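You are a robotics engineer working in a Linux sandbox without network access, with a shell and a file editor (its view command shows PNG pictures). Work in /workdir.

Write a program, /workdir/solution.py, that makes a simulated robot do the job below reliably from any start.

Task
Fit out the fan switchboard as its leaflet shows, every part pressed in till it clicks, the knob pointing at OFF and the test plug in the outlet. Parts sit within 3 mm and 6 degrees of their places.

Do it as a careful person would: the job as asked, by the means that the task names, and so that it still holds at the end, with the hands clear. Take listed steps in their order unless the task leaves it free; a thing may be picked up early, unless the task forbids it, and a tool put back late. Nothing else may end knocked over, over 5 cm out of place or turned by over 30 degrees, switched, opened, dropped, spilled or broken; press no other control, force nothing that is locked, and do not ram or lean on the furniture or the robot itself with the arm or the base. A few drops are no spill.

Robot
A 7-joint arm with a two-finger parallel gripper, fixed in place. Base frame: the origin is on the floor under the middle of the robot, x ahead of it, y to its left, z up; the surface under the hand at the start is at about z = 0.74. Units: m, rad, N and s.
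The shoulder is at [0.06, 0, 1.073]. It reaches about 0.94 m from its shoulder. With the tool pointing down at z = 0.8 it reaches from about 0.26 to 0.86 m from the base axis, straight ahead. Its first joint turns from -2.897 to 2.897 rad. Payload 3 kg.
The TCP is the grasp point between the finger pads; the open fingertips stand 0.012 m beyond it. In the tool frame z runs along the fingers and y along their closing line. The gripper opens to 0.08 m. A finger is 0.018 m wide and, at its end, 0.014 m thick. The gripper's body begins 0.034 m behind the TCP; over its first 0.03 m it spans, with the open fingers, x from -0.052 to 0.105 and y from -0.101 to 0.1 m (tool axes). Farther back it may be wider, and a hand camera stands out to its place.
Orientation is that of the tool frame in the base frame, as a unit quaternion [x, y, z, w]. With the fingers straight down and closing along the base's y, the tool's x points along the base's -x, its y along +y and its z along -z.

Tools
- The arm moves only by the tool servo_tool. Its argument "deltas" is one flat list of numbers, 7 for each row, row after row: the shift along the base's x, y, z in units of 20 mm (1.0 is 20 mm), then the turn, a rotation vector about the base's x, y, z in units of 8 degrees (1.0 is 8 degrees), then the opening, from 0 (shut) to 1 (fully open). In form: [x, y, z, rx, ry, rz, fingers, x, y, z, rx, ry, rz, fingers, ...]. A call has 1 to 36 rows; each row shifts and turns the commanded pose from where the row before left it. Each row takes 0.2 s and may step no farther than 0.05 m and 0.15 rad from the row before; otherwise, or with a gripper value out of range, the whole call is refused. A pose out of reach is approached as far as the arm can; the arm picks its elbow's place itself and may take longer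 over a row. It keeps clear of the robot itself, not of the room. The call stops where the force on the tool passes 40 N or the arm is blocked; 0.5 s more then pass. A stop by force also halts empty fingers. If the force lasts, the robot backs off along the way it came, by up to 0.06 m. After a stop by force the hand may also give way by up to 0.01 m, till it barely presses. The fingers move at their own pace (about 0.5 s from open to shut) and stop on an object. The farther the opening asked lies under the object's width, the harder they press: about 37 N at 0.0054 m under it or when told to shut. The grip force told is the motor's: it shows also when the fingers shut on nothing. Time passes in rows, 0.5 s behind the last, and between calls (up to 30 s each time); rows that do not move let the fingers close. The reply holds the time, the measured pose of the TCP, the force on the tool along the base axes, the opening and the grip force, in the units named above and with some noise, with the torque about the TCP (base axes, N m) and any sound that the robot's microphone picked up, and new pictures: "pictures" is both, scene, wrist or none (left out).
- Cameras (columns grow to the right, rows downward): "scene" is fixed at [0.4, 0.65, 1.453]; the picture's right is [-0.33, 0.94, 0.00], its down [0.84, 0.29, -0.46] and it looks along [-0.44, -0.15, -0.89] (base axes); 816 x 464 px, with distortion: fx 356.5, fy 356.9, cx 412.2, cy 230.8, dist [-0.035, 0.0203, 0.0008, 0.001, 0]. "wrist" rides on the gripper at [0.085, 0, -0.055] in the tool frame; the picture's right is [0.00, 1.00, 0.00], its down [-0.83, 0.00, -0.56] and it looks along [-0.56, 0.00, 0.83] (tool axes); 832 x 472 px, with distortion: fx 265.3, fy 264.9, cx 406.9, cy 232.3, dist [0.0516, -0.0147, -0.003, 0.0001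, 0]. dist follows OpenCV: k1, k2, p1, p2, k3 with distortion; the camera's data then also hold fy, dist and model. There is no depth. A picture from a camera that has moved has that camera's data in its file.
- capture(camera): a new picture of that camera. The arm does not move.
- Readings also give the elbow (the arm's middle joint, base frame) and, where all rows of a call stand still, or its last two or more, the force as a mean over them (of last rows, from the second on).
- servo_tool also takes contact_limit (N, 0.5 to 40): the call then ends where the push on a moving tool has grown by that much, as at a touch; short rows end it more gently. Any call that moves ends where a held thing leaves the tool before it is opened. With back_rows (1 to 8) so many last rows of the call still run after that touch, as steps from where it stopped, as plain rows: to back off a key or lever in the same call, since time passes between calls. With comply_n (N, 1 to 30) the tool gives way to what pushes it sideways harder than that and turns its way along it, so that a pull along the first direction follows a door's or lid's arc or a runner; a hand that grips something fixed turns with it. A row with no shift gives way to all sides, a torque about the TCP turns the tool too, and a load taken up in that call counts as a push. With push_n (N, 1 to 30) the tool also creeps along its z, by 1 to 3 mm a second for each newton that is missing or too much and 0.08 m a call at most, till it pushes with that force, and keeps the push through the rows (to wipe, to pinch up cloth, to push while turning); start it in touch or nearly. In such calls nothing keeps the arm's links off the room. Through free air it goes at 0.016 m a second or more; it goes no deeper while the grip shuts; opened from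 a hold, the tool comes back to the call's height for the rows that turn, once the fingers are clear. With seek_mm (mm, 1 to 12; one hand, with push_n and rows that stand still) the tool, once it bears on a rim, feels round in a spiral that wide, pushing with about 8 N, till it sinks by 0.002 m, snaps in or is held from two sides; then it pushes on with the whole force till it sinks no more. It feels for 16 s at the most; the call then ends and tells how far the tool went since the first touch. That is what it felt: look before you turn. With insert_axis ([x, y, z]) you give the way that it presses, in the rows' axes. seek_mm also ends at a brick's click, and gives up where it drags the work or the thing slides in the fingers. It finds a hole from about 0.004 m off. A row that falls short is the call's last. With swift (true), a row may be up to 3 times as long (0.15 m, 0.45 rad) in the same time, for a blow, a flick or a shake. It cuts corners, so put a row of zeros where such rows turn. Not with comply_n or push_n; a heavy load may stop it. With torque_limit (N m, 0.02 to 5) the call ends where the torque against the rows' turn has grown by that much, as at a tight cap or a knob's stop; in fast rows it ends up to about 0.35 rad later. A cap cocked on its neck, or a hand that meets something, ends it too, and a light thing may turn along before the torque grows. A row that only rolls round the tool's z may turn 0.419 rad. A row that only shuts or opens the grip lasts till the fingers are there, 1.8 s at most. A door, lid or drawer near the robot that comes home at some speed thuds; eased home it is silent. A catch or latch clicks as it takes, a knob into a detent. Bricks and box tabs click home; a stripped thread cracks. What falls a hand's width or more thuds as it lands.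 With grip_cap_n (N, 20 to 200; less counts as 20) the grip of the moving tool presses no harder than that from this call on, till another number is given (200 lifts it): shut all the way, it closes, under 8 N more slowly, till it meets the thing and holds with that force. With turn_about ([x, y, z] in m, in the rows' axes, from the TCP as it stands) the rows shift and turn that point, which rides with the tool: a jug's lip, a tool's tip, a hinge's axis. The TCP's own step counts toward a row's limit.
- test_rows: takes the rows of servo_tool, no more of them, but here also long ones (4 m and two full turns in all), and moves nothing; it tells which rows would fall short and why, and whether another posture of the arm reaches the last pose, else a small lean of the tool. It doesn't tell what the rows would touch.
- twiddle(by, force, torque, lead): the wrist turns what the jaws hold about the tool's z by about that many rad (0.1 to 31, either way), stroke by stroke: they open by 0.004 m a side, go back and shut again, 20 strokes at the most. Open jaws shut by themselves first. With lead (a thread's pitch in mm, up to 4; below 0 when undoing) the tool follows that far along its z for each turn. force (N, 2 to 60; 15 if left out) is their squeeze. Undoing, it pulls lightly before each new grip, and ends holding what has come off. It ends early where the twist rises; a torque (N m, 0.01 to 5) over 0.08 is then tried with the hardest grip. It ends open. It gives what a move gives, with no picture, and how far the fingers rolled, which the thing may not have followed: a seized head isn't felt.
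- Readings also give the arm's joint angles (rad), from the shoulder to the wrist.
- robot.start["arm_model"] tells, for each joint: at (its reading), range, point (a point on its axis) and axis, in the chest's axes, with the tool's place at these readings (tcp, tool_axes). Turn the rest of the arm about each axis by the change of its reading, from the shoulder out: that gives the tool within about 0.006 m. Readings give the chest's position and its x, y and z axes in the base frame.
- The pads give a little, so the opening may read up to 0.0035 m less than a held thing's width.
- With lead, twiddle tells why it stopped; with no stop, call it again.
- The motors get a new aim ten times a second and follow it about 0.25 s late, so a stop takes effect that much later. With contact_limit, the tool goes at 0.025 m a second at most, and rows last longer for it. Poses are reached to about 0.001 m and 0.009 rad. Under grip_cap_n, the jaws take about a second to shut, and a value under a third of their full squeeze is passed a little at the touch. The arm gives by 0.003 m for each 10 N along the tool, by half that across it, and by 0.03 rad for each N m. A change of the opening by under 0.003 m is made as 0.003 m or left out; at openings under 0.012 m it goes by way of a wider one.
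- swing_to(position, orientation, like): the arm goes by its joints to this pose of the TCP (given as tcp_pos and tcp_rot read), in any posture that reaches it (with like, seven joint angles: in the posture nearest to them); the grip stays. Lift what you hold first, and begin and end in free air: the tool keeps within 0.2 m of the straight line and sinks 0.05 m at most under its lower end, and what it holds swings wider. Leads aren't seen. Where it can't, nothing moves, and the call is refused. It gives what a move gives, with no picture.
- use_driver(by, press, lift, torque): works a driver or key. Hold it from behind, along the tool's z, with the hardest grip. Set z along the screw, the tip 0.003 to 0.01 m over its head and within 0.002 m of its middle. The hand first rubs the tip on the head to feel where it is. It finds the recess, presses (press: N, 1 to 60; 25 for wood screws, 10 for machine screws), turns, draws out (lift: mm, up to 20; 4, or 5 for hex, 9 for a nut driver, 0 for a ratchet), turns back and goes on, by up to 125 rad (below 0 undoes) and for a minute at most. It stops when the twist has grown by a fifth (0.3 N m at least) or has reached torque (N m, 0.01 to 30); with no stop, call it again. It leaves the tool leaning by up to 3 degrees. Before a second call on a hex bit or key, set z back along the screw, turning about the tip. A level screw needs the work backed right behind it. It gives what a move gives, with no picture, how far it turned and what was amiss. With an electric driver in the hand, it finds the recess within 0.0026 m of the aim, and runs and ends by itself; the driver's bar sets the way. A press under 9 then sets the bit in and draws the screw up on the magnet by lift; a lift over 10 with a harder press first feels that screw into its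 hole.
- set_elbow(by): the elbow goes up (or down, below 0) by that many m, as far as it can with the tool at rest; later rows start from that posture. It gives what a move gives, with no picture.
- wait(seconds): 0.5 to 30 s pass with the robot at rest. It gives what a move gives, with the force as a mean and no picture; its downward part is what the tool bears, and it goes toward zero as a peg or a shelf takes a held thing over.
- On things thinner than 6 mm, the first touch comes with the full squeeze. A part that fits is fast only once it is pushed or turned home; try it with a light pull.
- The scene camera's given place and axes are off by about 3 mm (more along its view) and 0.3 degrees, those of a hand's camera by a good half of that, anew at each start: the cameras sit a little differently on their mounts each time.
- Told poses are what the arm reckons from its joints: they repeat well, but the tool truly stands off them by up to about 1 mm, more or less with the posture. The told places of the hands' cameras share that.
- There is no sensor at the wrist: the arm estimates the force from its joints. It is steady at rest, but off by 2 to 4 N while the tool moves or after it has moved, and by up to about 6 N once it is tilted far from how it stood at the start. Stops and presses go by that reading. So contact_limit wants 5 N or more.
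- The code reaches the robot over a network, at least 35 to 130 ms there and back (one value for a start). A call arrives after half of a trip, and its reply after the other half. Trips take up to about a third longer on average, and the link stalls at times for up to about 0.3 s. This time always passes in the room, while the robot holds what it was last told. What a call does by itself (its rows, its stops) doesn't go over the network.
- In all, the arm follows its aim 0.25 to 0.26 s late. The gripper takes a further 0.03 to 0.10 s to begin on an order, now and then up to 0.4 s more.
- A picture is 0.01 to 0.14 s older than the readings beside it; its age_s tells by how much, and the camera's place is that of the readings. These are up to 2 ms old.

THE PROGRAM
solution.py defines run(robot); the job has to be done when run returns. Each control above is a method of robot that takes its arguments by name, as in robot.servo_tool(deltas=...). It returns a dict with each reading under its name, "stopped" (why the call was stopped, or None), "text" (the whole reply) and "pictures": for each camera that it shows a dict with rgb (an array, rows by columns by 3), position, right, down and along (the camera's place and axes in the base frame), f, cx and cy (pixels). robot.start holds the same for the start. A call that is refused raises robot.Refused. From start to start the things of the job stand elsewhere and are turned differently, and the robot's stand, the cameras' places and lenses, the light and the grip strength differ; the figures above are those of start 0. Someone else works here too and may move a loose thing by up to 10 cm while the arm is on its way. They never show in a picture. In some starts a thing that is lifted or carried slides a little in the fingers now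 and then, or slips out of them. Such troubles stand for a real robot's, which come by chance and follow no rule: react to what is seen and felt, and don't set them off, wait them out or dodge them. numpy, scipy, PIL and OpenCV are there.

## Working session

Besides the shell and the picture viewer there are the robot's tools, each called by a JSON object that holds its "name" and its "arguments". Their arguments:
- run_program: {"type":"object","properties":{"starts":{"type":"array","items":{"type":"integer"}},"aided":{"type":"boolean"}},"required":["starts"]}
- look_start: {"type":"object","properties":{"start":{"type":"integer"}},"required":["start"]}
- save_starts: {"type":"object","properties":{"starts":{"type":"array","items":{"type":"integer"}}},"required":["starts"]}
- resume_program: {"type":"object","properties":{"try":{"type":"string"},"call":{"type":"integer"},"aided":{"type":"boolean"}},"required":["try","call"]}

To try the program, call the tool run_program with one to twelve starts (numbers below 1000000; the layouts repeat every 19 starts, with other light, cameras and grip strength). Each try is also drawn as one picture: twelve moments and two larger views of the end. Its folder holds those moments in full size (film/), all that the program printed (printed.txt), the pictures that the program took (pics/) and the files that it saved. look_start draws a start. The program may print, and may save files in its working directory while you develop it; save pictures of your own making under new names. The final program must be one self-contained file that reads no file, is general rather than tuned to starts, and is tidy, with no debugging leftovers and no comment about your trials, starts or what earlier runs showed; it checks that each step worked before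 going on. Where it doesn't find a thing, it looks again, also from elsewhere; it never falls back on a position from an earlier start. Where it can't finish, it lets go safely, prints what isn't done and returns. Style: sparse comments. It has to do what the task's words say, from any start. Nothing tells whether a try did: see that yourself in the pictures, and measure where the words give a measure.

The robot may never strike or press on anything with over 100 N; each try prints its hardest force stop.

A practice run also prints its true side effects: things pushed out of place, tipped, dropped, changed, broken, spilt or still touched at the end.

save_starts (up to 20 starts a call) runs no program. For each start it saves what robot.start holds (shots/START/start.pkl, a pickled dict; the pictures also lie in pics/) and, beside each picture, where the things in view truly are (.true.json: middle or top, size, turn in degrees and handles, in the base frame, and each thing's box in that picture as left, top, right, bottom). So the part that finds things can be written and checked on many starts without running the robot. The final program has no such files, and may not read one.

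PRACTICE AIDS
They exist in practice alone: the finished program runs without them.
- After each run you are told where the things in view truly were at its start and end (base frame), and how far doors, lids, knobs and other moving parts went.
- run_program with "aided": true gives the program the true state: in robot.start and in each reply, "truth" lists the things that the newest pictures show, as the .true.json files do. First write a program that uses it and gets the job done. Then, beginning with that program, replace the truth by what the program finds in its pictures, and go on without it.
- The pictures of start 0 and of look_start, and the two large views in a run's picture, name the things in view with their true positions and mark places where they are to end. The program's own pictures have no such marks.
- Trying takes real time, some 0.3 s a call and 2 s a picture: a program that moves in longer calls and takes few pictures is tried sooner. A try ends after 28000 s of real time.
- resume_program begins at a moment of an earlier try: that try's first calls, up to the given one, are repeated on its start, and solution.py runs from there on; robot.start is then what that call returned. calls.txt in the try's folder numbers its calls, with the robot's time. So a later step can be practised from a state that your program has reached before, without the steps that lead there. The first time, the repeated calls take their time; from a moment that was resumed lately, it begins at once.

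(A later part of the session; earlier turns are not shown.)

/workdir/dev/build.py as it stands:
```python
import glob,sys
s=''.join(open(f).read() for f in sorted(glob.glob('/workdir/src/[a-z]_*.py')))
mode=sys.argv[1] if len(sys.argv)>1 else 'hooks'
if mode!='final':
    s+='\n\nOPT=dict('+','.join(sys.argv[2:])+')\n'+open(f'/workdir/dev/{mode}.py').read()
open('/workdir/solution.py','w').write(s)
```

```bash
cd /workdir; OMP_NUM_THREADS=1 python3 dev/tum.py 040_start136 fuse 70 330| cut -c1-180 | head -40; OMP_NUM_THREADS=1 python3 dev/tum.py 040_start137 fuse 170 560 | cut -c1-180 | head -50;  python3 dev/build.py hooks
```

```text
    75      op 44.1
    82      op 44.1
    83      op 59.2
    85  TUMBLED fuse [-153.3  202.8    3.5  125.6 -126.9    2.1]
   113 v16 SURVEY [-158.  185.  -26.] tilt 75 up [0.96 0.01 0.26] TRUE [-157.  185.  -25.] tilt 75
   113  plan  tips [-1.  0. 25.] along [ 0.9  0.  -0.5] across [ 0. -1.  0.] gap 58 [-208. -156.  -21.] tilt 0 up [0. 0. 1.]
   149 v17 track [-158.  185.  -26.] tilt 75 up [-0.96 -0.01  0.26]  e0.73 c0.59 m0.00 TRUE [-157.  185.  -25.] tilt 75
   153      op 44.1
   162 v18 track [-212. -162.    3.] tilt 20 up [-0.33  0.    0.94]  e0.90 c0.44 m0.00 TRUE [-212. -160.    7.] tilt 19
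   166      op 52.1
   167  plan  tips [ 0.  0. 21.] along [ 0.  0. -1.] across [-0. -1.  0.] gap 58 seat
   171 v19 track [-197. -139.  -18.] tilt 21 up [0.35 0.08 0.93]  e0.38 c0.46 m0.00 TRUE [-199. -140.  -28.] tilt 87
   171  TROUBLE the fuse is not where it was
   225 v30 SURVEY [-200. -140.  -29.] tilt 88 up [1.   0.   0.04] TRUE [-199. -140.  -28.] tilt 87
   225  plan  tips [ 4.  0. 25.] along [ 1.  0. -0.] across [0. 1. 0.] gap 58 [-152. -112.  -29.] tilt 90 up [-1.  0.  0.]
   262 v31 track [-200. -139.  -29.] tilt 88 up [-1.   -0.    0.03]  e0.78 c0.27 m0.00 TRUE [-199. -140.  -27.] tilt 87
   266      op 44.3
   273 v32 track [-153. -113.   -3.] tilt 90 up [-1.    0.   -0.01]  e0.79 c0.70 m0.00 TRUE [-151. -112.   -3.] tilt 89
   277      op 52.3
   278  plan  tips [-1.  0. 26.] along [ 0.7  0.  -0.7] across [0. 1. 0.] gap 58 [-196.  -28.  -21.] tilt 0 up [0. 0. 1.]
   290 v33 track [-151. -112.  -29.] tilt 90 up [-1.  0.  0.]  e0.69 c0.55 m0.00 TRUE [-150. -111.  -28.] tilt 87
   295      op 44.1
   303 v34 track [-200.  -25.    4.] tilt 14 up [-0.25  0.    0.97]  e0.80 c0.93 m0.00 TRUE [-200.  -22.    5.] tilt 15
   307      op 52.1
   308  plan  tips [ 0.  0. 21.] along [ 0.  0. -1.] across [-0. -1.  0.] gap 58 seat
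   316 v35 track [-204.  -15.  -23.] tilt 1 up [-0.02  0.01  1.  ]  e0.68 c0.90 m0.00 TRUE [-203.  -16.  -21.] tilt 0
   316  plan  tips [ 0.  0. 21.] along [ 0.  0. -1.] across [-0. -1.  0.] gap 58 seat
   320 v36 track [-204.  -16.  -23.] tilt 1 up [-0.02  0.01  1.  ]  e0.72 c0.91 m0.00 TRUE [-203.  -16.  -21.] tilt 0
   324      op 44.1
   179 v19 track [-195.   -2.  -29.] tilt 87 up [-1.    0.01  0.05]  e0.85 c0.76 m0.00 TRUE [-194.   -1.  -27.] tilt 87
   183      op 44.2
   192 v20 track [-200.    4.    6.] tilt 20 up [-0.34 -0.04  0.94]  e0.78 c0.90 m0.00 TRUE [-198.    4.    8.] tilt 18
   197      op 52.2
   198  plan  tips [ 0.  0. 21.] along [ 0.  0. -1.] across [-0. -1.  0.] gap 58 seat
   202 v21 track [-201.   10.  -22.] tilt 0 up [-0. -0.  1.]  e0.77 c0.81 m0.00 TRUE [-199.   10.  -20.] tilt 0
   202  plan  tips [ 0.  0. 21.] along [ 0.  0. -1.] across [-0. -1.  0.] gap 58 seat
   205 v22 track [-201.   10.  -22.] tilt 0 up [-0. -0.  1.]  e0.72 c0.85 m0.00 TRUE [-199.   10.  -20.] tilt 0
   209      op 44.2
   216      op 44.0
   217      op 59.0
   219  TUMBLED fuse [  46.3  155.     1.1 -172.4   -8.4  -46.4]
   249 v29 SURVEY [ 43. 154. -24.] tilt 64 up [-0.9   0.01  0.44] TRUE [ 45. 154. -23.] tilt 63
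   249  plan  tips [-1.  0. 26.] along [ 0.7  0.  -0.7] across [0. 1. 0.] gap 58 [-196.    0.  -21.] tilt 0 up [0. 0. 1.]
   283 v30 track [ 43. 154. -25.] tilt 64 up [-0.9   0.01  0.44]  e0.70 c0.10 m0.00 TRUE [ 45. 155. -23.] tilt 63
   283  TROUBLE the fuse is not where it was
   333 v41 SURVEY [ 43. 154. -24.] tilt 63 up [ 0.89 -0.    0.45] TRUE [ 45. 155. -23.] tilt 63
   333  plan  tips [-1.  0. 26.] along [ 0.7  0.  -0.7] across [ 0. -1.  0.] gap 58 [-196.    0.  -21.] tilt 0 up [0. 0. 1.]
   371 v42 track [ 45. 154. -24.] tilt 63 up [-0.89  0.01  0.45]  e0.74 c0.69 m0.00 TRUE [ 45. 155. -22.] tilt 63
   375      op 44.2
   383 v43 track [-203.    4.    5.] tilt 16 up [-0.28 -0.    0.96]  e0.81 c0.76 m0.00 TRUE [-201.    4.    7.] tilt 18
   388      op 52.0
   389  plan  tips [ 0.  0. 21.] along [ 0.  0. -1.] across [-0. -1.  0.] gap 58 seat
   392 v44 track [-207.    8.  -23.] tilt 1 up [-0.01  0.    1.  ]  e0.74 c0.90 m0.00 TRUE [-205.    9.  -21.] tilt 0
   392  plan  tips [ 0.  0. 21.] along [ 0.  0. -1.] across [-0. -1.  0.] gap 58 seat
   395 v45 track [-207.    8.  -23.] tilt 1 up [-0.01  0.    1.  ]  e0.69 c0.89 m0.00 TRUE [-205.    9.  -21.] tilt 0
   400      op 44.2
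   408      op 44.2
   409      op 59.2
   411  TUMBLED fuse [-73.1  90.   -0.8 134.3 104.7 -16.9]
   443 v52 SURVEY [-75.  83. -22.] tilt 0 up [-0. -0.  1.] TRUE [-74.  84. -21.] tilt 0
   443  plan  tips [ 0.  0. 21.] along [ 0.  0. -1.] across [-0. -1.  0.] gap 58 seat
   480 v53 track [-75.  83. -23.] tilt 0 up [ 0. -0.  1.]  e0.68 c0.35 m0.00 TRUE [-74.  84. -22.] tilt 0
   485      op 44.0
   486  TROUBLE the fuse has left the fingers
   535 v64 SURVEY [-76.  86. -22.] tilt 0 up [0. 0. 1.] TRUE [-75.  86. -22.] tilt 0
   535  UNTWIST [2.861, -0.953, -1.796, 1.941, -1.269, 1.309, -1.005]
```

{"name": "run_program", "arguments": {"starts": [49,50,51,52,53,54,55,56,57,58,59,60]}}

```text
start 49: the program ran to its end; ended at 581 s after 263 calls; force stops 1, the hardest at 40 N; side effects: none; picture: runs/041_start49/film.png
truly, at the start (base frame, m): black fuse module middle [0.557, -0.013, 0.759], turned 176.0 degrees; red lamp module middle [0.308, 0.052, 0.755], turned -164.0 degrees; white switch module middle [0.374, -0.017, 0.756], turned -96.0 degrees; grey regulator module middle [0.33, 0.174, 0.759], turned -44.0 degrees; white switch module middle [0.34, 0.281, 0.756], turned -33.0 degrees; white outlet module middle [0.342, 0.355, 0.754], turned -178.0 degrees; cover frame middle [0.617, 0.242, 0.745], turned -96.0 degrees; speed knob middle [0.464, 0.344, 0.749], turned 72.0 degrees; orange test plug middle [0.65, 0.062, 0.761], turned -146.0 degrees; red t-shirt middle [0.462, -0.208, 0.757], its own corners (two of the hem, then the upper outer ends) [[0.558, -0.267, 0.757], [0.499, -0.122, 0.753], [0.287, -0.155, 0.761], [0.331, -0.247, 0.784]], the middle of its top edge [0.415, -0.248, 0.741], 36% lying open
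truly, at the end (base frame, m): black fuse module middle [0.465, 0.244, 0.78], turned -90.0 degrees; red lamp module middle [0.465, 0.221, 0.778], turned -90.0 degrees; white switch module middle [0.465, 0.199, 0.778], turned -90.0 degrees; grey regulator module middle [0.465, 0.165, 0.782], turned -90.0 degrees; white switch module middle [0.465, 0.131, 0.778], turned -90.0 degrees; white outlet module middle [0.465, 0.098, 0.777], turned -90.0 degrees; cover frame middle [0.465, 0.165, 0.785], turned -90.0 degrees; speed knob middle [0.465, 0.165, 0.8], turned -89.0 degrees; orange test plug middle [0.466, 0.098, 0.796], turned -90.0 degrees; red t-shirt middle [0.462, -0.208, 0.757], its own corners (two of the hem, then the upper outer ends) [[0.558, -0.267, 0.757], [0.499, -0.122, 0.753], [0.287, -0.155, 0.761], [0.331, -0.247, 0.784]], the middle of its top edge [0.415, -0.248, 0.741], 36% lying open; switchboard leaflet middle [0.816, 0.219, 0.873], turned -87.0 degrees; yellow scrap tray middle [0.395, 0.485, 0.752], turned -90.0 degrees
 185.1 TROUBLE the regulator is not where it was
 188.5 UNTWIST [2.519, 0.874, -1.653, 2.862, 1.278, 0.935, -2.656]
 193.1 UNTWIST [2.552, 0.862, -2.129, 2.52, 0.745, 1.267, -0.529]
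 380.8 TROUBLE the arm was stopped on its way
All parts have clicked home.
 581.2 end {'calls': 262, 'views': 63}

start 50: the program ran to its end; ended at 314 s after 161 calls; force stops 0; side effects: none; picture: runs/041_start50/film.png
truly, at the start (base frame, m): black fuse module middle [0.37, 0.417, 0.758], turned -38.0 degrees; red lamp module middle [0.153, 0.482, 0.755], turned -16.0 degrees; white switch module middle [0.252, 0.381, 0.756], turned 97.0 degrees; grey regulator module middle [0.075, 0.519, 0.759], turned 165.0 degrees; white switch module middle [0.203, 0.419, 0.756], turned -68.0 degrees; white outlet module middle [-0.001, 0.591, 0.754], turned -116.0 degrees; cover frame middle [0.312, 0.715, 0.745], turned 121.0 degrees; speed knob middle [0.084, 0.678, 0.749], turned -141.0 degrees; orange test plug middle [0.439, 0.482, 0.761], turned -118.0 degrees; red t-shirt middle [0.509, 0.285, 0.757], its own corners (two of the hem, then the upper outer ends) [[0.619, 0.312, 0.757], [0.474, 0.373, 0.753], [0.348, 0.199, 0.761], [0.444, 0.166, 0.784]], the middle of its top edge [0.504, 0.224, 0.741], 36% lying open
truly, at the end (base frame, m): black fuse module middle [0.192, 0.607, 0.78], turned -45.0 degrees; red lamp module middle [0.208, 0.591, 0.778], turned -45.0 degrees; white switch module middle [0.272, 0.528, 0.778], turned 135.0 degrees; grey regulator module middle [0.248, 0.551, 0.782], turned -45.0 degrees; white switch module middle [0.224, 0.575, 0.778], turned -45.0 degrees; white outlet module middle [0.295, 0.504, 0.777], turned -45.0 degrees; cover frame middle [0.248, 0.551, 0.785], turned 135.0 degrees; speed knob middle [0.248, 0.551, 0.8], turned -44.0 degrees; orange test plug middle [0.296, 0.504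, 0.796], turned -45.0 degrees; red t-shirt middle [0.509, 0.285, 0.757], its own corners (two of the hem, then the upper outer ends) [[0.619, 0.312, 0.757], [0.474, 0.373, 0.753], [0.348, 0.199, 0.761], [0.444, 0.166, 0.784]], the middle of its top edge [0.504, 0.224, 0.741], 36% lying open; switchboard leaflet middle [0.492, 0.813, 0.873], turned -42.0 degrees; yellow scrap tray middle [-0.028, 0.728, 0.752], turned -45.0 degrees
All parts have clicked home.
 314.3 end {'calls': 161, 'views': 37}

start 51: the program ran to its end; ended at 575 s after 262 calls; force stops 0; side effects: none; picture: runs/041_start51/film.png
truly, at the start (base frame, m): black fuse module middle [0.227, 0.343, 0.758], turned -21.0 degrees; red lamp module middle [0.156, 0.348, 0.755], turned 126.0 degrees; white switch module middle [0.111, 0.453, 0.756], turned 167.0 degrees; grey regulator module middle [0.329, 0.318, 0.759], turned -106.0 degrees; white switch module middle [0.031, 0.502, 0.756], turned -43.0 degrees; white outlet module middle [0.182, 0.75, 0.754], turned -153.0 degrees; cover frame middle [0.347, 0.591, 0.745], turned 122.0 degrees; speed knob middle [0.116, 0.706, 0.749], turned -119.0 degrees; orange test plug middle [0.458, 0.436, 0.762], turned -137.0 degrees
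truly, at the end (base frame, m): black fuse module middle [0.192, 0.537, 0.78], turned -45.0 degrees; red lamp module middle [0.208, 0.521, 0.778], turned 135.0 degrees; white switch module middle [0.224, 0.505, 0.778], turned 135.0 degrees; grey regulator module middle [0.248, 0.481, 0.782], turned -45.0 degrees; white switch module middle [0.272, 0.457, 0.778], turned -45.0 degrees; white outlet module middle [0.295, 0.433, 0.777], turned -45.0 degrees; cover frame middle [0.248, 0.481, 0.785], turned -45.0 degrees; speed knob middle [0.248, 0.481, 0.8], turned -45.0 degrees; orange test plug middle [0.296, 0.434, 0.796], turned -45.0 degrees; red t-shirt middle [0.509, 0.215, 0.757], its own corners (two of the hem, then the upper outer ends) [[0.619, 0.241, 0.757], [0.474, 0.302, 0.753], [0.348, 0.128, 0.761], [0.444, 0.095, 0.784]], the middle of its top edge [0.504, 0.154, 0.741], 36% lying open; switchboard leaflet middle [0.477, 0.745, 0.873], turned -49.0 degrees; yellow scrap tray middle [-0.028, 0.658, 0.752], turned -45.0 degrees
 317.0 TROUBLE the test plug has left the fingers
 441.0 TROUBLE the arm was stopped on its way
All parts have clicked home.
 574.6 end {'calls': 262, 'views': 62}

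start 52: the program ran to its end; ended at 382 s after 185 calls; force stops 0; side effects: none; picture: runs/041_start52/film.png
truly, at the start (base frame, m): black fuse module middle [0.057, 0.459, 0.758], turned -97.0 degrees; red lamp module middle [0.174, 0.355, 0.755], turned 45.0 degrees; white switch module middle [0.158, 0.427, 0.756], turned 158.0 degrees; grey regulator module middle [0.382, 0.414, 0.759], turned 77.0 degrees; white switch module middle [0.244, 0.344, 0.756], turned 41.0 degrees; white outlet module middle [-0.007, 0.511, 0.754], turned 137.0 degrees; cover frame middle [0.289, 0.692, 0.745], turned -52.0 degrees; speed knob middle [0.102, 0.725, 0.749], turned -5.0 degrees; orange test plug middle [0.433, 0.559, 0.761], turned 50.0 degrees; red t-shirt middle [0.474, 0.25, 0.757], its own corners (two of the hem, then the upper outer ends) [[0.583, 0.277, 0.757], [0.439, 0.338, 0.753], [0.312, 0.164, 0.761], [0.408, 0.13, 0.784]], the middle of its top edge [0.469, 0.189, 0.741], 36% lying open
truly, at the end (base frame, m): black fuse module middle [0.157, 0.572, 0.78], turned -45.0 degrees; red lamp module middle [0.173, 0.556, 0.778], turned 135.0 degrees; white switch module middle [0.236, 0.492, 0.778], turned 135.0 degrees; grey regulator module middle [0.212, 0.516, 0.782], turned -45.0 degrees; white switch module middle [0.189, 0.54, 0.778], turned 135.0 degrees; white outlet module middle [0.26, 0.468, 0.777], turned -45.0 degrees; cover frame middle [0.212, 0.516, 0.785], turned -45.0 degrees; speed knob middle [0.212, 0.516, 0.8], turned -45.0 degrees; orange test plug middle [0.261, 0.469, 0.796], turned -45.0 degrees; red t-shirt middle [0.474, 0.25, 0.757], its own corners (two of the hem, then the upper outer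 ends) [[0.583, 0.277, 0.757], [0.439, 0.338, 0.753], [0.312, 0.164, 0.761], [0.408, 0.13, 0.784]], the middle of its top edge [0.469, 0.189, 0.741], 36% lying open; switchboard leaflet middle [0.465, 0.771, 0.873], turned -46.0 degrees; yellow scrap tray middle [-0.063, 0.693, 0.752], turned -45.0 degrees
  75.3 TROUBLE the arm was stopped on its way
All parts have clicked home.
 382.4 end {'calls': 185, 'views': 44}

start 53: the program ran to its end; ended at 354 s after 174 calls; force stops 0; side effects: none; picture: runs/041_start53/film.png
truly, at the start (base frame, m): black fuse module middle [0.39, 0.001, 0.758], turned 35.0 degrees; red lamp module middle [0.556, -0.055, 0.755], turned -65.0 degrees; white switch module middle [0.353, 0.172, 0.756], turned 117.0 degrees; grey regulator module middle [0.489, -0.088, 0.759], turned -6.0 degrees; white switch module middle [0.637, 0.34, 0.756], turned -36.0 degrees; white outlet module middle [0.374, 0.287, 0.754], turned 9.0 degrees; cover frame middle [0.674, 0.171, 0.745], turned -92.0 degrees; speed knob middle [0.59, 0.278, 0.749], turned -176.0 degrees; orange test plug middle [0.621, -0.046, 0.763], turned 94.0 degrees; yellow scrap tray middle [0.445, 0.435, 0.752], turned -90.0 degrees; white grille middle [0.435, 0.61, 0.822], turned -90.0 degrees; red spinner nut middle [0.435, 0.61, 0.815], turned -90.0 degrees; cracked impeller middle [0.62, 0.443, 0.756], turned -90.0 degrees
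truly, at the end (base frame, m): black fuse module middle [0.515, 0.194, 0.78], turned 90.0 degrees; red lamp module middle [0.515, 0.171, 0.778], turned -90.0 degrees; white switch module middle [0.515, 0.081, 0.779], turned 90.0 degrees; grey regulator module middle [0.515, 0.115, 0.782], turned -90.0 degrees; white switch module middle [0.515, 0.149, 0.778], turned -90.0 degrees; white outlet module middle [0.515, 0.047, 0.777], turned -90.0 degrees; cover frame middle [0.515, 0.115, 0.785], turned -90.0 degrees; speed knob middle [0.515, 0.115, 0.8], turned -90.0 degrees; orange test plug middle [0.516, 0.048, 0.796], turned -90.0 degrees; red t-shirt middle [0.512, -0.258, 0.757], its own corners (two of the hem, then the upper outer ends) [[0.608, -0.317, 0.757], [0.549, -0.172, 0.753], [0.337, -0.205, 0.761], [0.381, -0.297, 0.784]], the middle of its top edge [0.465, -0.298, 0.741], 36% lying open; switchboard leaflet middle [0.863, 0.121, 0.873], turned -86.0 degrees; yellow scrap tray middle [0.445, 0.435, 0.752], turned -90.0 degrees
All parts have clicked home.
 354.4 end {'calls': 174, 'views': 44}

start 54: the program ran to its end; ended at 415 s after 215 calls; force stops 3, the hardest at 40 N; side effects: none; picture: runs/041_start54/film.png
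truly, at the start (base frame, m): black fuse module middle [0.393, 0.387, 0.758], turned 165.0 degrees; red lamp module middle [0.203, 0.369, 0.755], turned 98.0 degrees; white switch module middle [0.173, 0.706, 0.756], turned -114.0 degrees; grey regulator module middle [0.282, 0.273, 0.759], turned 169.0 degrees; white switch module middle [0.098, 0.51, 0.756], turned -55.0 degrees; white outlet module middle [0.063, 0.567, 0.754], turned -142.0 degrees; cover frame middle [0.364, 0.623, 0.745], turned -42.0 degrees; speed knob middle [0.159, 0.428, 0.749], turned -101.0 degrees; orange test plug middle [0.448, 0.432, 0.761], turned -102.0 degrees; red t-shirt middle [0.545, 0.25, 0.757], its own corners (two of the hem, then the upper outer ends) [[0.654, 0.277, 0.757], [0.51, 0.338, 0.753], [0.383, 0.164, 0.761], [0.479, 0.13, 0.784]], the middle of its top edge [0.54, 0.189, 0.741], 36% lying open; switchboard leaflet middle [0.473, 0.761, 0.873], turned -45.0 degrees
truly, at the end (base frame, m): black fuse module middle [0.228, 0.572, 0.781], turned 135.0 degrees; red lamp module middle [0.243, 0.556, 0.778], turned 135.0 degrees; white switch module middle [0.259, 0.54, 0.778], turned -45.0 degrees; grey regulator module middle [0.283, 0.516, 0.782], turned -45.0 degrees; white switch module middle [0.307, 0.492, 0.778], turned -45.0 degrees; white outlet module middle [0.331, 0.468, 0.777], turned -45.0 degrees; cover frame middle [0.283, 0.516, 0.785], turned 135.0 degrees; speed knob middle [0.283, 0.516, 0.8], turned -46.0 degrees; orange test plug middle [0.331, 0.469, 0.796], turned -45.0 degrees; switchboard leaflet middle [0.473, 0.761, 0.873], turned -45.0 degrees; red t-shirt middle [0.545, 0.25, 0.757], its own corners (two of the hem, then the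 upper outer ends) [[0.654, 0.277, 0.757], [0.51, 0.338, 0.753], [0.383, 0.164, 0.761], [0.479, 0.13, 0.784]], the middle of its top edge [0.54, 0.189, 0.741], 36% lying open; yellow scrap tray middle [0.007, 0.693, 0.752], turned -45.0 degrees
  67.0 TROUBLE the fuse is not where it was
All parts have clicked home.
 414.7 end {'calls': 215, 'views': 48}

start 55: the program ran to its end; ended at 431 s after 197 calls; force stops 1, the hardest at 40 N; side effects: none; picture: runs/041_start55/film.png
truly, at the start (base frame, m): black fuse module middle [0.144, 0.458, 0.758], turned -50.0 degrees; red lamp module middle [0.5, 0.497, 0.755], turned -99.0 degrees; white switch module middle [0.187, 0.337, 0.756], turned -73.0 degrees; grey regulator module middle [0.426, 0.462, 0.759], turned -148.0 degrees; white switch module middle [0.036, 0.617, 0.756], turned -141.0 degrees; white outlet module middle [0.074, 0.669, 0.754], turned -132.0 degrees; cover frame middle [0.276, 0.65, 0.745], turned -40.0 degrees; speed knob middle [0.066, 0.476, 0.749], turned 8.0 degrees; orange test plug middle [0.441, 0.571, 0.761], turned 141.0 degrees; yellow scrap tray middle [-0.063, 0.693, 0.752], turned -45.0 degrees
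truly, at the end (base frame, m): black fuse module middle [0.157, 0.572, 0.78], turned 135.0 degrees; red lamp module middle [0.172, 0.556, 0.778], turned -45.0 degrees; white switch module middle [0.236, 0.492, 0.778], turned -45.0 degrees; grey regulator module middle [0.212, 0.516, 0.782], turned -45.0 degrees; white switch module middle [0.189, 0.54, 0.778], turned -45.0 degrees; white outlet module middle [0.26, 0.468, 0.777], turned -46.0 degrees; cover frame middle [0.212, 0.516, 0.785], turned -45.0 degrees; speed knob middle [0.212, 0.516, 0.8], turned -45.0 degrees; orange test plug middle [0.261, 0.469, 0.796], turned -46.0 degrees; red t-shirt middle [0.474, 0.25, 0.757], its own corners (two of the hem, then the upper outer ends) [[0.583, 0.277, 0.757], [0.439, 0.338, 0.753], [0.312, 0.164, 0.761], [0.408, 0.13, 0.784]], the middle of its top edge [0.469, 0.189, 0.741], 36% lying open; switchboard leaflet middle [0.42, 0.789, 0.873], turned -46.0 degrees; yellow scrap tray middle [-0.063, 0.693, 0.752], turned -45.0 degrees
 199.8 TROUBLE the regulator is not where it was
All parts have clicked home.
 431.4 end {'calls': 197, 'views': 48}

start 56: the program ran to its end; ended at 313 s after 154 calls; force stops 1, the hardest at 40 N; side effects: none; picture: runs/041_start56/film.png
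truly, at the start (base frame, m): black fuse module middle [0.302, 0.341, 0.758], turned 109.0 degrees; red lamp module middle [0.376, 0.373, 0.755], turned -152.0 degrees; white switch module middle [0.136, 0.585, 0.756], turned 75.0 degrees; grey regulator module middle [0.244, 0.422, 0.759], turned -145.0 degrees; white switch module middle [0.5, 0.504, 0.756], turned 21.0 degrees; white outlet module middle [0.093, 0.663, 0.754], turned -78.0 degrees; cover frame middle [0.387, 0.734, 0.745], turned -45.0 degrees; speed knob middle [0.268, 0.734, 0.749], turned 177.0 degrees; orange test plug middle [0.41, 0.445, 0.761], turned 89.0 degrees; red t-shirt middle [0.545, 0.321, 0.757], its own corners (two of the hem, then the upper outer ends) [[0.654, 0.347, 0.757], [0.51, 0.408, 0.753], [0.383, 0.234, 0.761], [0.479, 0.201, 0.784]], the middle of its top edge [0.54, 0.26, 0.741], 36% lying open; orange t-shirt middle [0.737, 0.053, 0.756], its own corners (two of the hem, then the upper outer ends) [[0.831, -0.007, 0.742], [0.759, 0.034, 0.749], [0.684, -0.005, 0.741], [0.758, 0.028, 0.741]], the middle of its top edge [0.656, 0.217, 0.753], 34% lying open
truly, at the end (base frame, m): black fuse module middle [0.227, 0.643, 0.781], turned 135.0 degrees; red lamp module middle [0.243, 0.627, 0.778], turned -45.0 degrees; white switch module middle [0.307, 0.563, 0.778], turned 135.0 degrees; grey regulator module middle [0.283, 0.587, 0.782], turned -45.0 degrees; white switch module middle [0.259, 0.611, 0.778], turned 135.0 degrees; white outlet module middle [0.331, 0.539, 0.777], turned -45.0 degrees; cover frame middle [0.283, 0.587, 0.785], turned -45.0 degrees; speed knob middle [0.283, 0.587, 0.8], turned -45.0 degrees; orange test plug middle [0.331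, 0.54, 0.796], turned -45.0 degrees; red t-shirt middle [0.545, 0.321, 0.757], its own corners (two of the hem, then the upper outer ends) [[0.654, 0.347, 0.757], [0.51, 0.408, 0.753], [0.383, 0.234, 0.761], [0.479, 0.201, 0.784]], the middle of its top edge [0.54, 0.26, 0.741], 36% lying open; switchboard leaflet middle [0.531, 0.84, 0.873], turned -47.0 degrees; yellow scrap tray middle [0.007, 0.764, 0.752], turned -45.0 degrees
All parts have clicked home.
 312.7 end {'calls': 154, 'views': 36}

start 57: the program ran to its end; ended at 564 s after 244 calls; force stops 1, the hardest at 40 N; side effects: none; picture: runs/041_start57/film.png
truly, at the start (base frame, m): black fuse module middle [0.301, 0.614, 0.758], turned 48.0 degrees; red lamp module middle [0.411, 0.535, 0.755], turned 127.0 degrees; white switch module middle [0.177, 0.364, 0.756], turned -118.0 degrees; grey regulator module middle [0.351, 0.345, 0.759], turned -158.0 degrees; white switch module middle [0.35, 0.273, 0.756], turned 125.0 degrees; white outlet module middle [0.273, 0.346, 0.754], turned -86.0 degrees; cover frame middle [0.101, 0.578, 0.745], turned 18.0 degrees; speed knob middle [0.061, 0.318, 0.749], turned 138.0 degrees; orange test plug middle [0.413, 0.664, 0.756], turned 14.0 degrees; switchboard leaflet middle [0.207, 0.783, 0.873], turned 0.0 degrees; red t-shirt middle [0.608, 0.462, 0.757], its own corners (two of the hem, then the upper outer ends) [[0.667, 0.558, 0.757], [0.521, 0.499, 0.753], [0.555, 0.287, 0.761], [0.646, 0.331, 0.784]], the middle of its top edge [0.648, 0.416, 0.741], 36% lying open
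truly, at the end (base frame, m): black fuse module middle [0.156, 0.465, 0.78], turned 0.0 degrees; red lamp module middle [0.179, 0.465, 0.778], turned 180.0 degrees; white switch module middle [0.269, 0.465, 0.778], turned 0.0 degrees; grey regulator module middle [0.235, 0.465, 0.782], turned 0.0 degrees; white switch module middle [0.201, 0.465, 0.778], turned 180.0 degrees; white outlet module middle [0.302, 0.465, 0.777], turned 0.0 degrees; cover frame middle [0.235, 0.465, 0.785], turned 0.0 degrees; speed knob middle [0.235, 0.465, 0.8], turned 1.0 degrees; orange test plug middle [0.302, 0.466, 0.796], turned 0.0 degrees; switchboard leaflet middle [0.207, 0.783, 0.873], turned 0.0 degrees; red t-shirt middle [0.608, 0.462, 0.757], its own corners (two of the hem, then the upper outer ends) [[0.667, 0.558, 0.757], [0.521, 0.499, 0.753], [0.555, 0.287, 0.761], [0.646, 0.331, 0.784]], the middle of its top edge [0.648, 0.416, 0.741], 36% lying open; yellow scrap tray middle [-0.085, 0.395, 0.752], turned 0.0 degrees
 411.4 TROUBLE the test plug has left the fingers
All parts have clicked home.
 563.5 end {'calls': 244, 'views': 57}

start 58: the program ran to its end; ended at 366 s after 169 calls; force stops 0; side effects: none; picture: runs/041_start58/film.png
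truly, at the start (base frame, m): black fuse module middle [0.543, -0.028, 0.758], turned -163.0 degrees; red lamp module middle [0.455, -0.335, 0.755], turned -34.0 degrees; white switch module middle [0.281, -0.217, 0.756], turned 87.0 degrees; grey regulator module middle [0.366, -0.108, 0.759], turned -3.0 degrees; white switch module middle [0.253, -0.279, 0.756], turned 123.0 degrees; white outlet module middle [0.478, 0.041, 0.754], turned -139.0 degrees; cover frame middle [0.63, -0.219, 0.745], turned -108.0 degrees; speed knob middle [0.459, -0.071, 0.749], turned 158.0 degrees; orange test plug middle [0.403, -0.43, 0.761], turned -4.0 degrees; yellow scrap tray middle [0.622, 0.064, 0.752], turned -135.0 degrees; white grille middle [0.739, 0.195, 0.822], turned -135.0 degrees
truly, at the end (base frame, m): black fuse module middle [0.501, -0.156, 0.78], turned -135.0 degrees; red lamp module middle [0.485, -0.172, 0.778], turned 45.0 degrees; white switch module middle [0.422, -0.236, 0.778], turned 45.0 degrees; grey regulator module middle [0.446, -0.212, 0.782], turned -135.0 degrees; white switch module middle [0.47, -0.188, 0.778], turned -135.0 degrees; white outlet module middle [0.398, -0.26, 0.777], turned -135.0 degrees; cover frame middle [0.446, -0.212, 0.785], turned 45.0 degrees; speed knob middle [0.446, -0.212, 0.8], turned -136.0 degrees; orange test plug middle [0.399, -0.26, 0.796], turned -135.0 degrees; red t-shirt middle [0.18, -0.474, 0.757], its own corners (two of the hem, then the upper outer ends) [[0.206, -0.583, 0.757], [0.267, -0.439, 0.753], [0.093, -0.312, 0.761], [0.06, -0.408, 0.784]], the middle of its top edge [0.119, -0.469, 0.741], 36% lying open; switchboard leaflet middle [0.712, -0.445, 0.873], turned -136.0 degrees
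All parts have clicked home.
 366.1 end {'calls': 169, 'views': 39}

start 59: the program ran to its end; ended at 920 s after 415 calls; force stops 1, the hardest at 40 N; side effects: none; picture: runs/041_start59/film.png
truly, at the start (base frame, m): black fuse module middle [0.134, 0.399, 0.758], turned 179.0 degrees; red lamp module middle [0.232, 0.351, 0.755], turned -108.0 degrees; white switch module middle [0.085, 0.508, 0.756], turned -138.0 degrees; grey regulator module middle [0.299, 0.292, 0.759], turned -104.0 degrees; white switch module middle [0.373, 0.356, 0.756], turned -4.0 degrees; white outlet module middle [0.002, 0.535, 0.754], turned -139.0 degrees; cover frame middle [0.292, 0.614, 0.745], turned -43.0 degrees; speed knob middle [0.123, 0.652, 0.749], turned -43.0 degrees; orange test plug middle [0.446, 0.532, 0.761], turned -43.0 degrees; yellow scrap tray middle [-0.028, 0.658, 0.752], turned -45.0 degrees
truly, at the end (base frame, m): black fuse module middle [0.192, 0.537, 0.781], turned 135.0 degrees; red lamp module middle [0.208, 0.521, 0.778], turned -45.0 degrees; white switch module middle [0.224, 0.505, 0.778], turned -45.0 degrees; grey regulator module middle [0.247, 0.481, 0.782], turned -45.0 degrees; white switch module middle [0.271, 0.457, 0.778], turned 135.0 degrees; white outlet module middle [0.295, 0.433, 0.777], turned -45.0 degrees; cover frame middle [0.247, 0.481, 0.785], turned 135.0 degrees; speed knob middle [0.247, 0.481, 0.8], turned -46.0 degrees; orange test plug middle [0.296, 0.434, 0.796], turned -45.0 degrees; red t-shirt middle [0.509, 0.215, 0.757], its own corners (two of the hem, then the upper outer ends) [[0.619, 0.241, 0.757], [0.474, 0.302, 0.753], [0.348, 0.128, 0.761], [0.444,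 0.095, 0.784]], the middle of its top edge [0.504, 0.154, 0.741], 36% lying open; switchboard leaflet middle [0.474, 0.734, 0.873], turned -49.0 degrees
  69.6 TROUBLE the fuse is not where it was
 264.8 TROUBLE the fingers met something on the way to the outlet
 318.6 TROUBLE the outlet has left the fingers
 350.1  no plan outlet
 350.1  no plan outlet
 350.1 TROUBLE the hand finds no way to take the outlet
 476.7 TROUBLE the arm was stopped on its way
 590.1 TROUBLE the outlet has left the fingers
 617.9 UNTWIST [2.691, -0.696, -1.813, 2.126, -1.035, 1.031, -1.381]
 765.2 TROUBLE the test plug has left the fingers
All parts have clicked home.
 919.9 end {'calls': 415, 'views': 107}

start 60: the program ran to its end; ended at 309 s after 154 calls; force stops 0; side effects: none; picture: runs/041_start60/film.png
truly, at the start (base frame, m): black fuse module middle [0.373, -0.394, 0.758], turned 2.0 degrees; red lamp module middle [0.264, -0.278, 0.755], turned -60.0 degrees; white switch module middle [0.347, -0.298, 0.756], turned -146.0 degrees; grey regulator module middle [0.432, -0.448, 0.759], turned 6.0 degrees; white switch module middle [0.44, -0.162, 0.756], turned -140.0 degrees; white outlet module middle [0.548, -0.109, 0.754], turned -18.0 degrees; cover frame middle [0.641, -0.334, 0.745], turned -133.0 degrees; speed knob middle [0.732, -0.369, 0.749], turned -47.0 degrees; orange test plug middle [0.548, -0.485, 0.763], turned -4.0 degrees
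truly, at the end (base frame, m): black fuse module middle [0.572, -0.227, 0.78], turned 45.0 degrees; red lamp module middle [0.556, -0.243, 0.778], turned 44.0 degrees; white switch module middle [0.493, -0.307, 0.778], turned -135.0 degrees; grey regulator module middle [0.516, -0.283, 0.782], turned -135.0 degrees; white switch module middle [0.54, -0.259, 0.779], turned -135.0 degrees; white outlet module middle [0.468, -0.331, 0.777], turned -135.0 degrees; cover frame middle [0.516, -0.283, 0.785], turned 45.0 degrees; speed knob middle [0.516, -0.283, 0.8], turned -135.0 degrees; orange test plug middle [0.469, -0.331, 0.796], turned -135.0 degrees; red t-shirt middle [0.25, -0.545, 0.757], its own corners (two of the hem, then the upper outer ends) [[0.277, -0.654, 0.757], [0.338, -0.51, 0.753], [0.164, -0.383, 0.761], [0.13, -0.479, 0.784]], the middle of its top edge [0.189, -0.54, 0.741], 36% lying open; switchboard leaflet middle [0.754, -0.541, 0.873], turned -135.0 degrees; yellow scrap tray middle [0.693, -0.007, 0.752], turned -135.0 degrees
All parts have clicked home.
 308.8 end {'calls': 154, 'views': 36}
```

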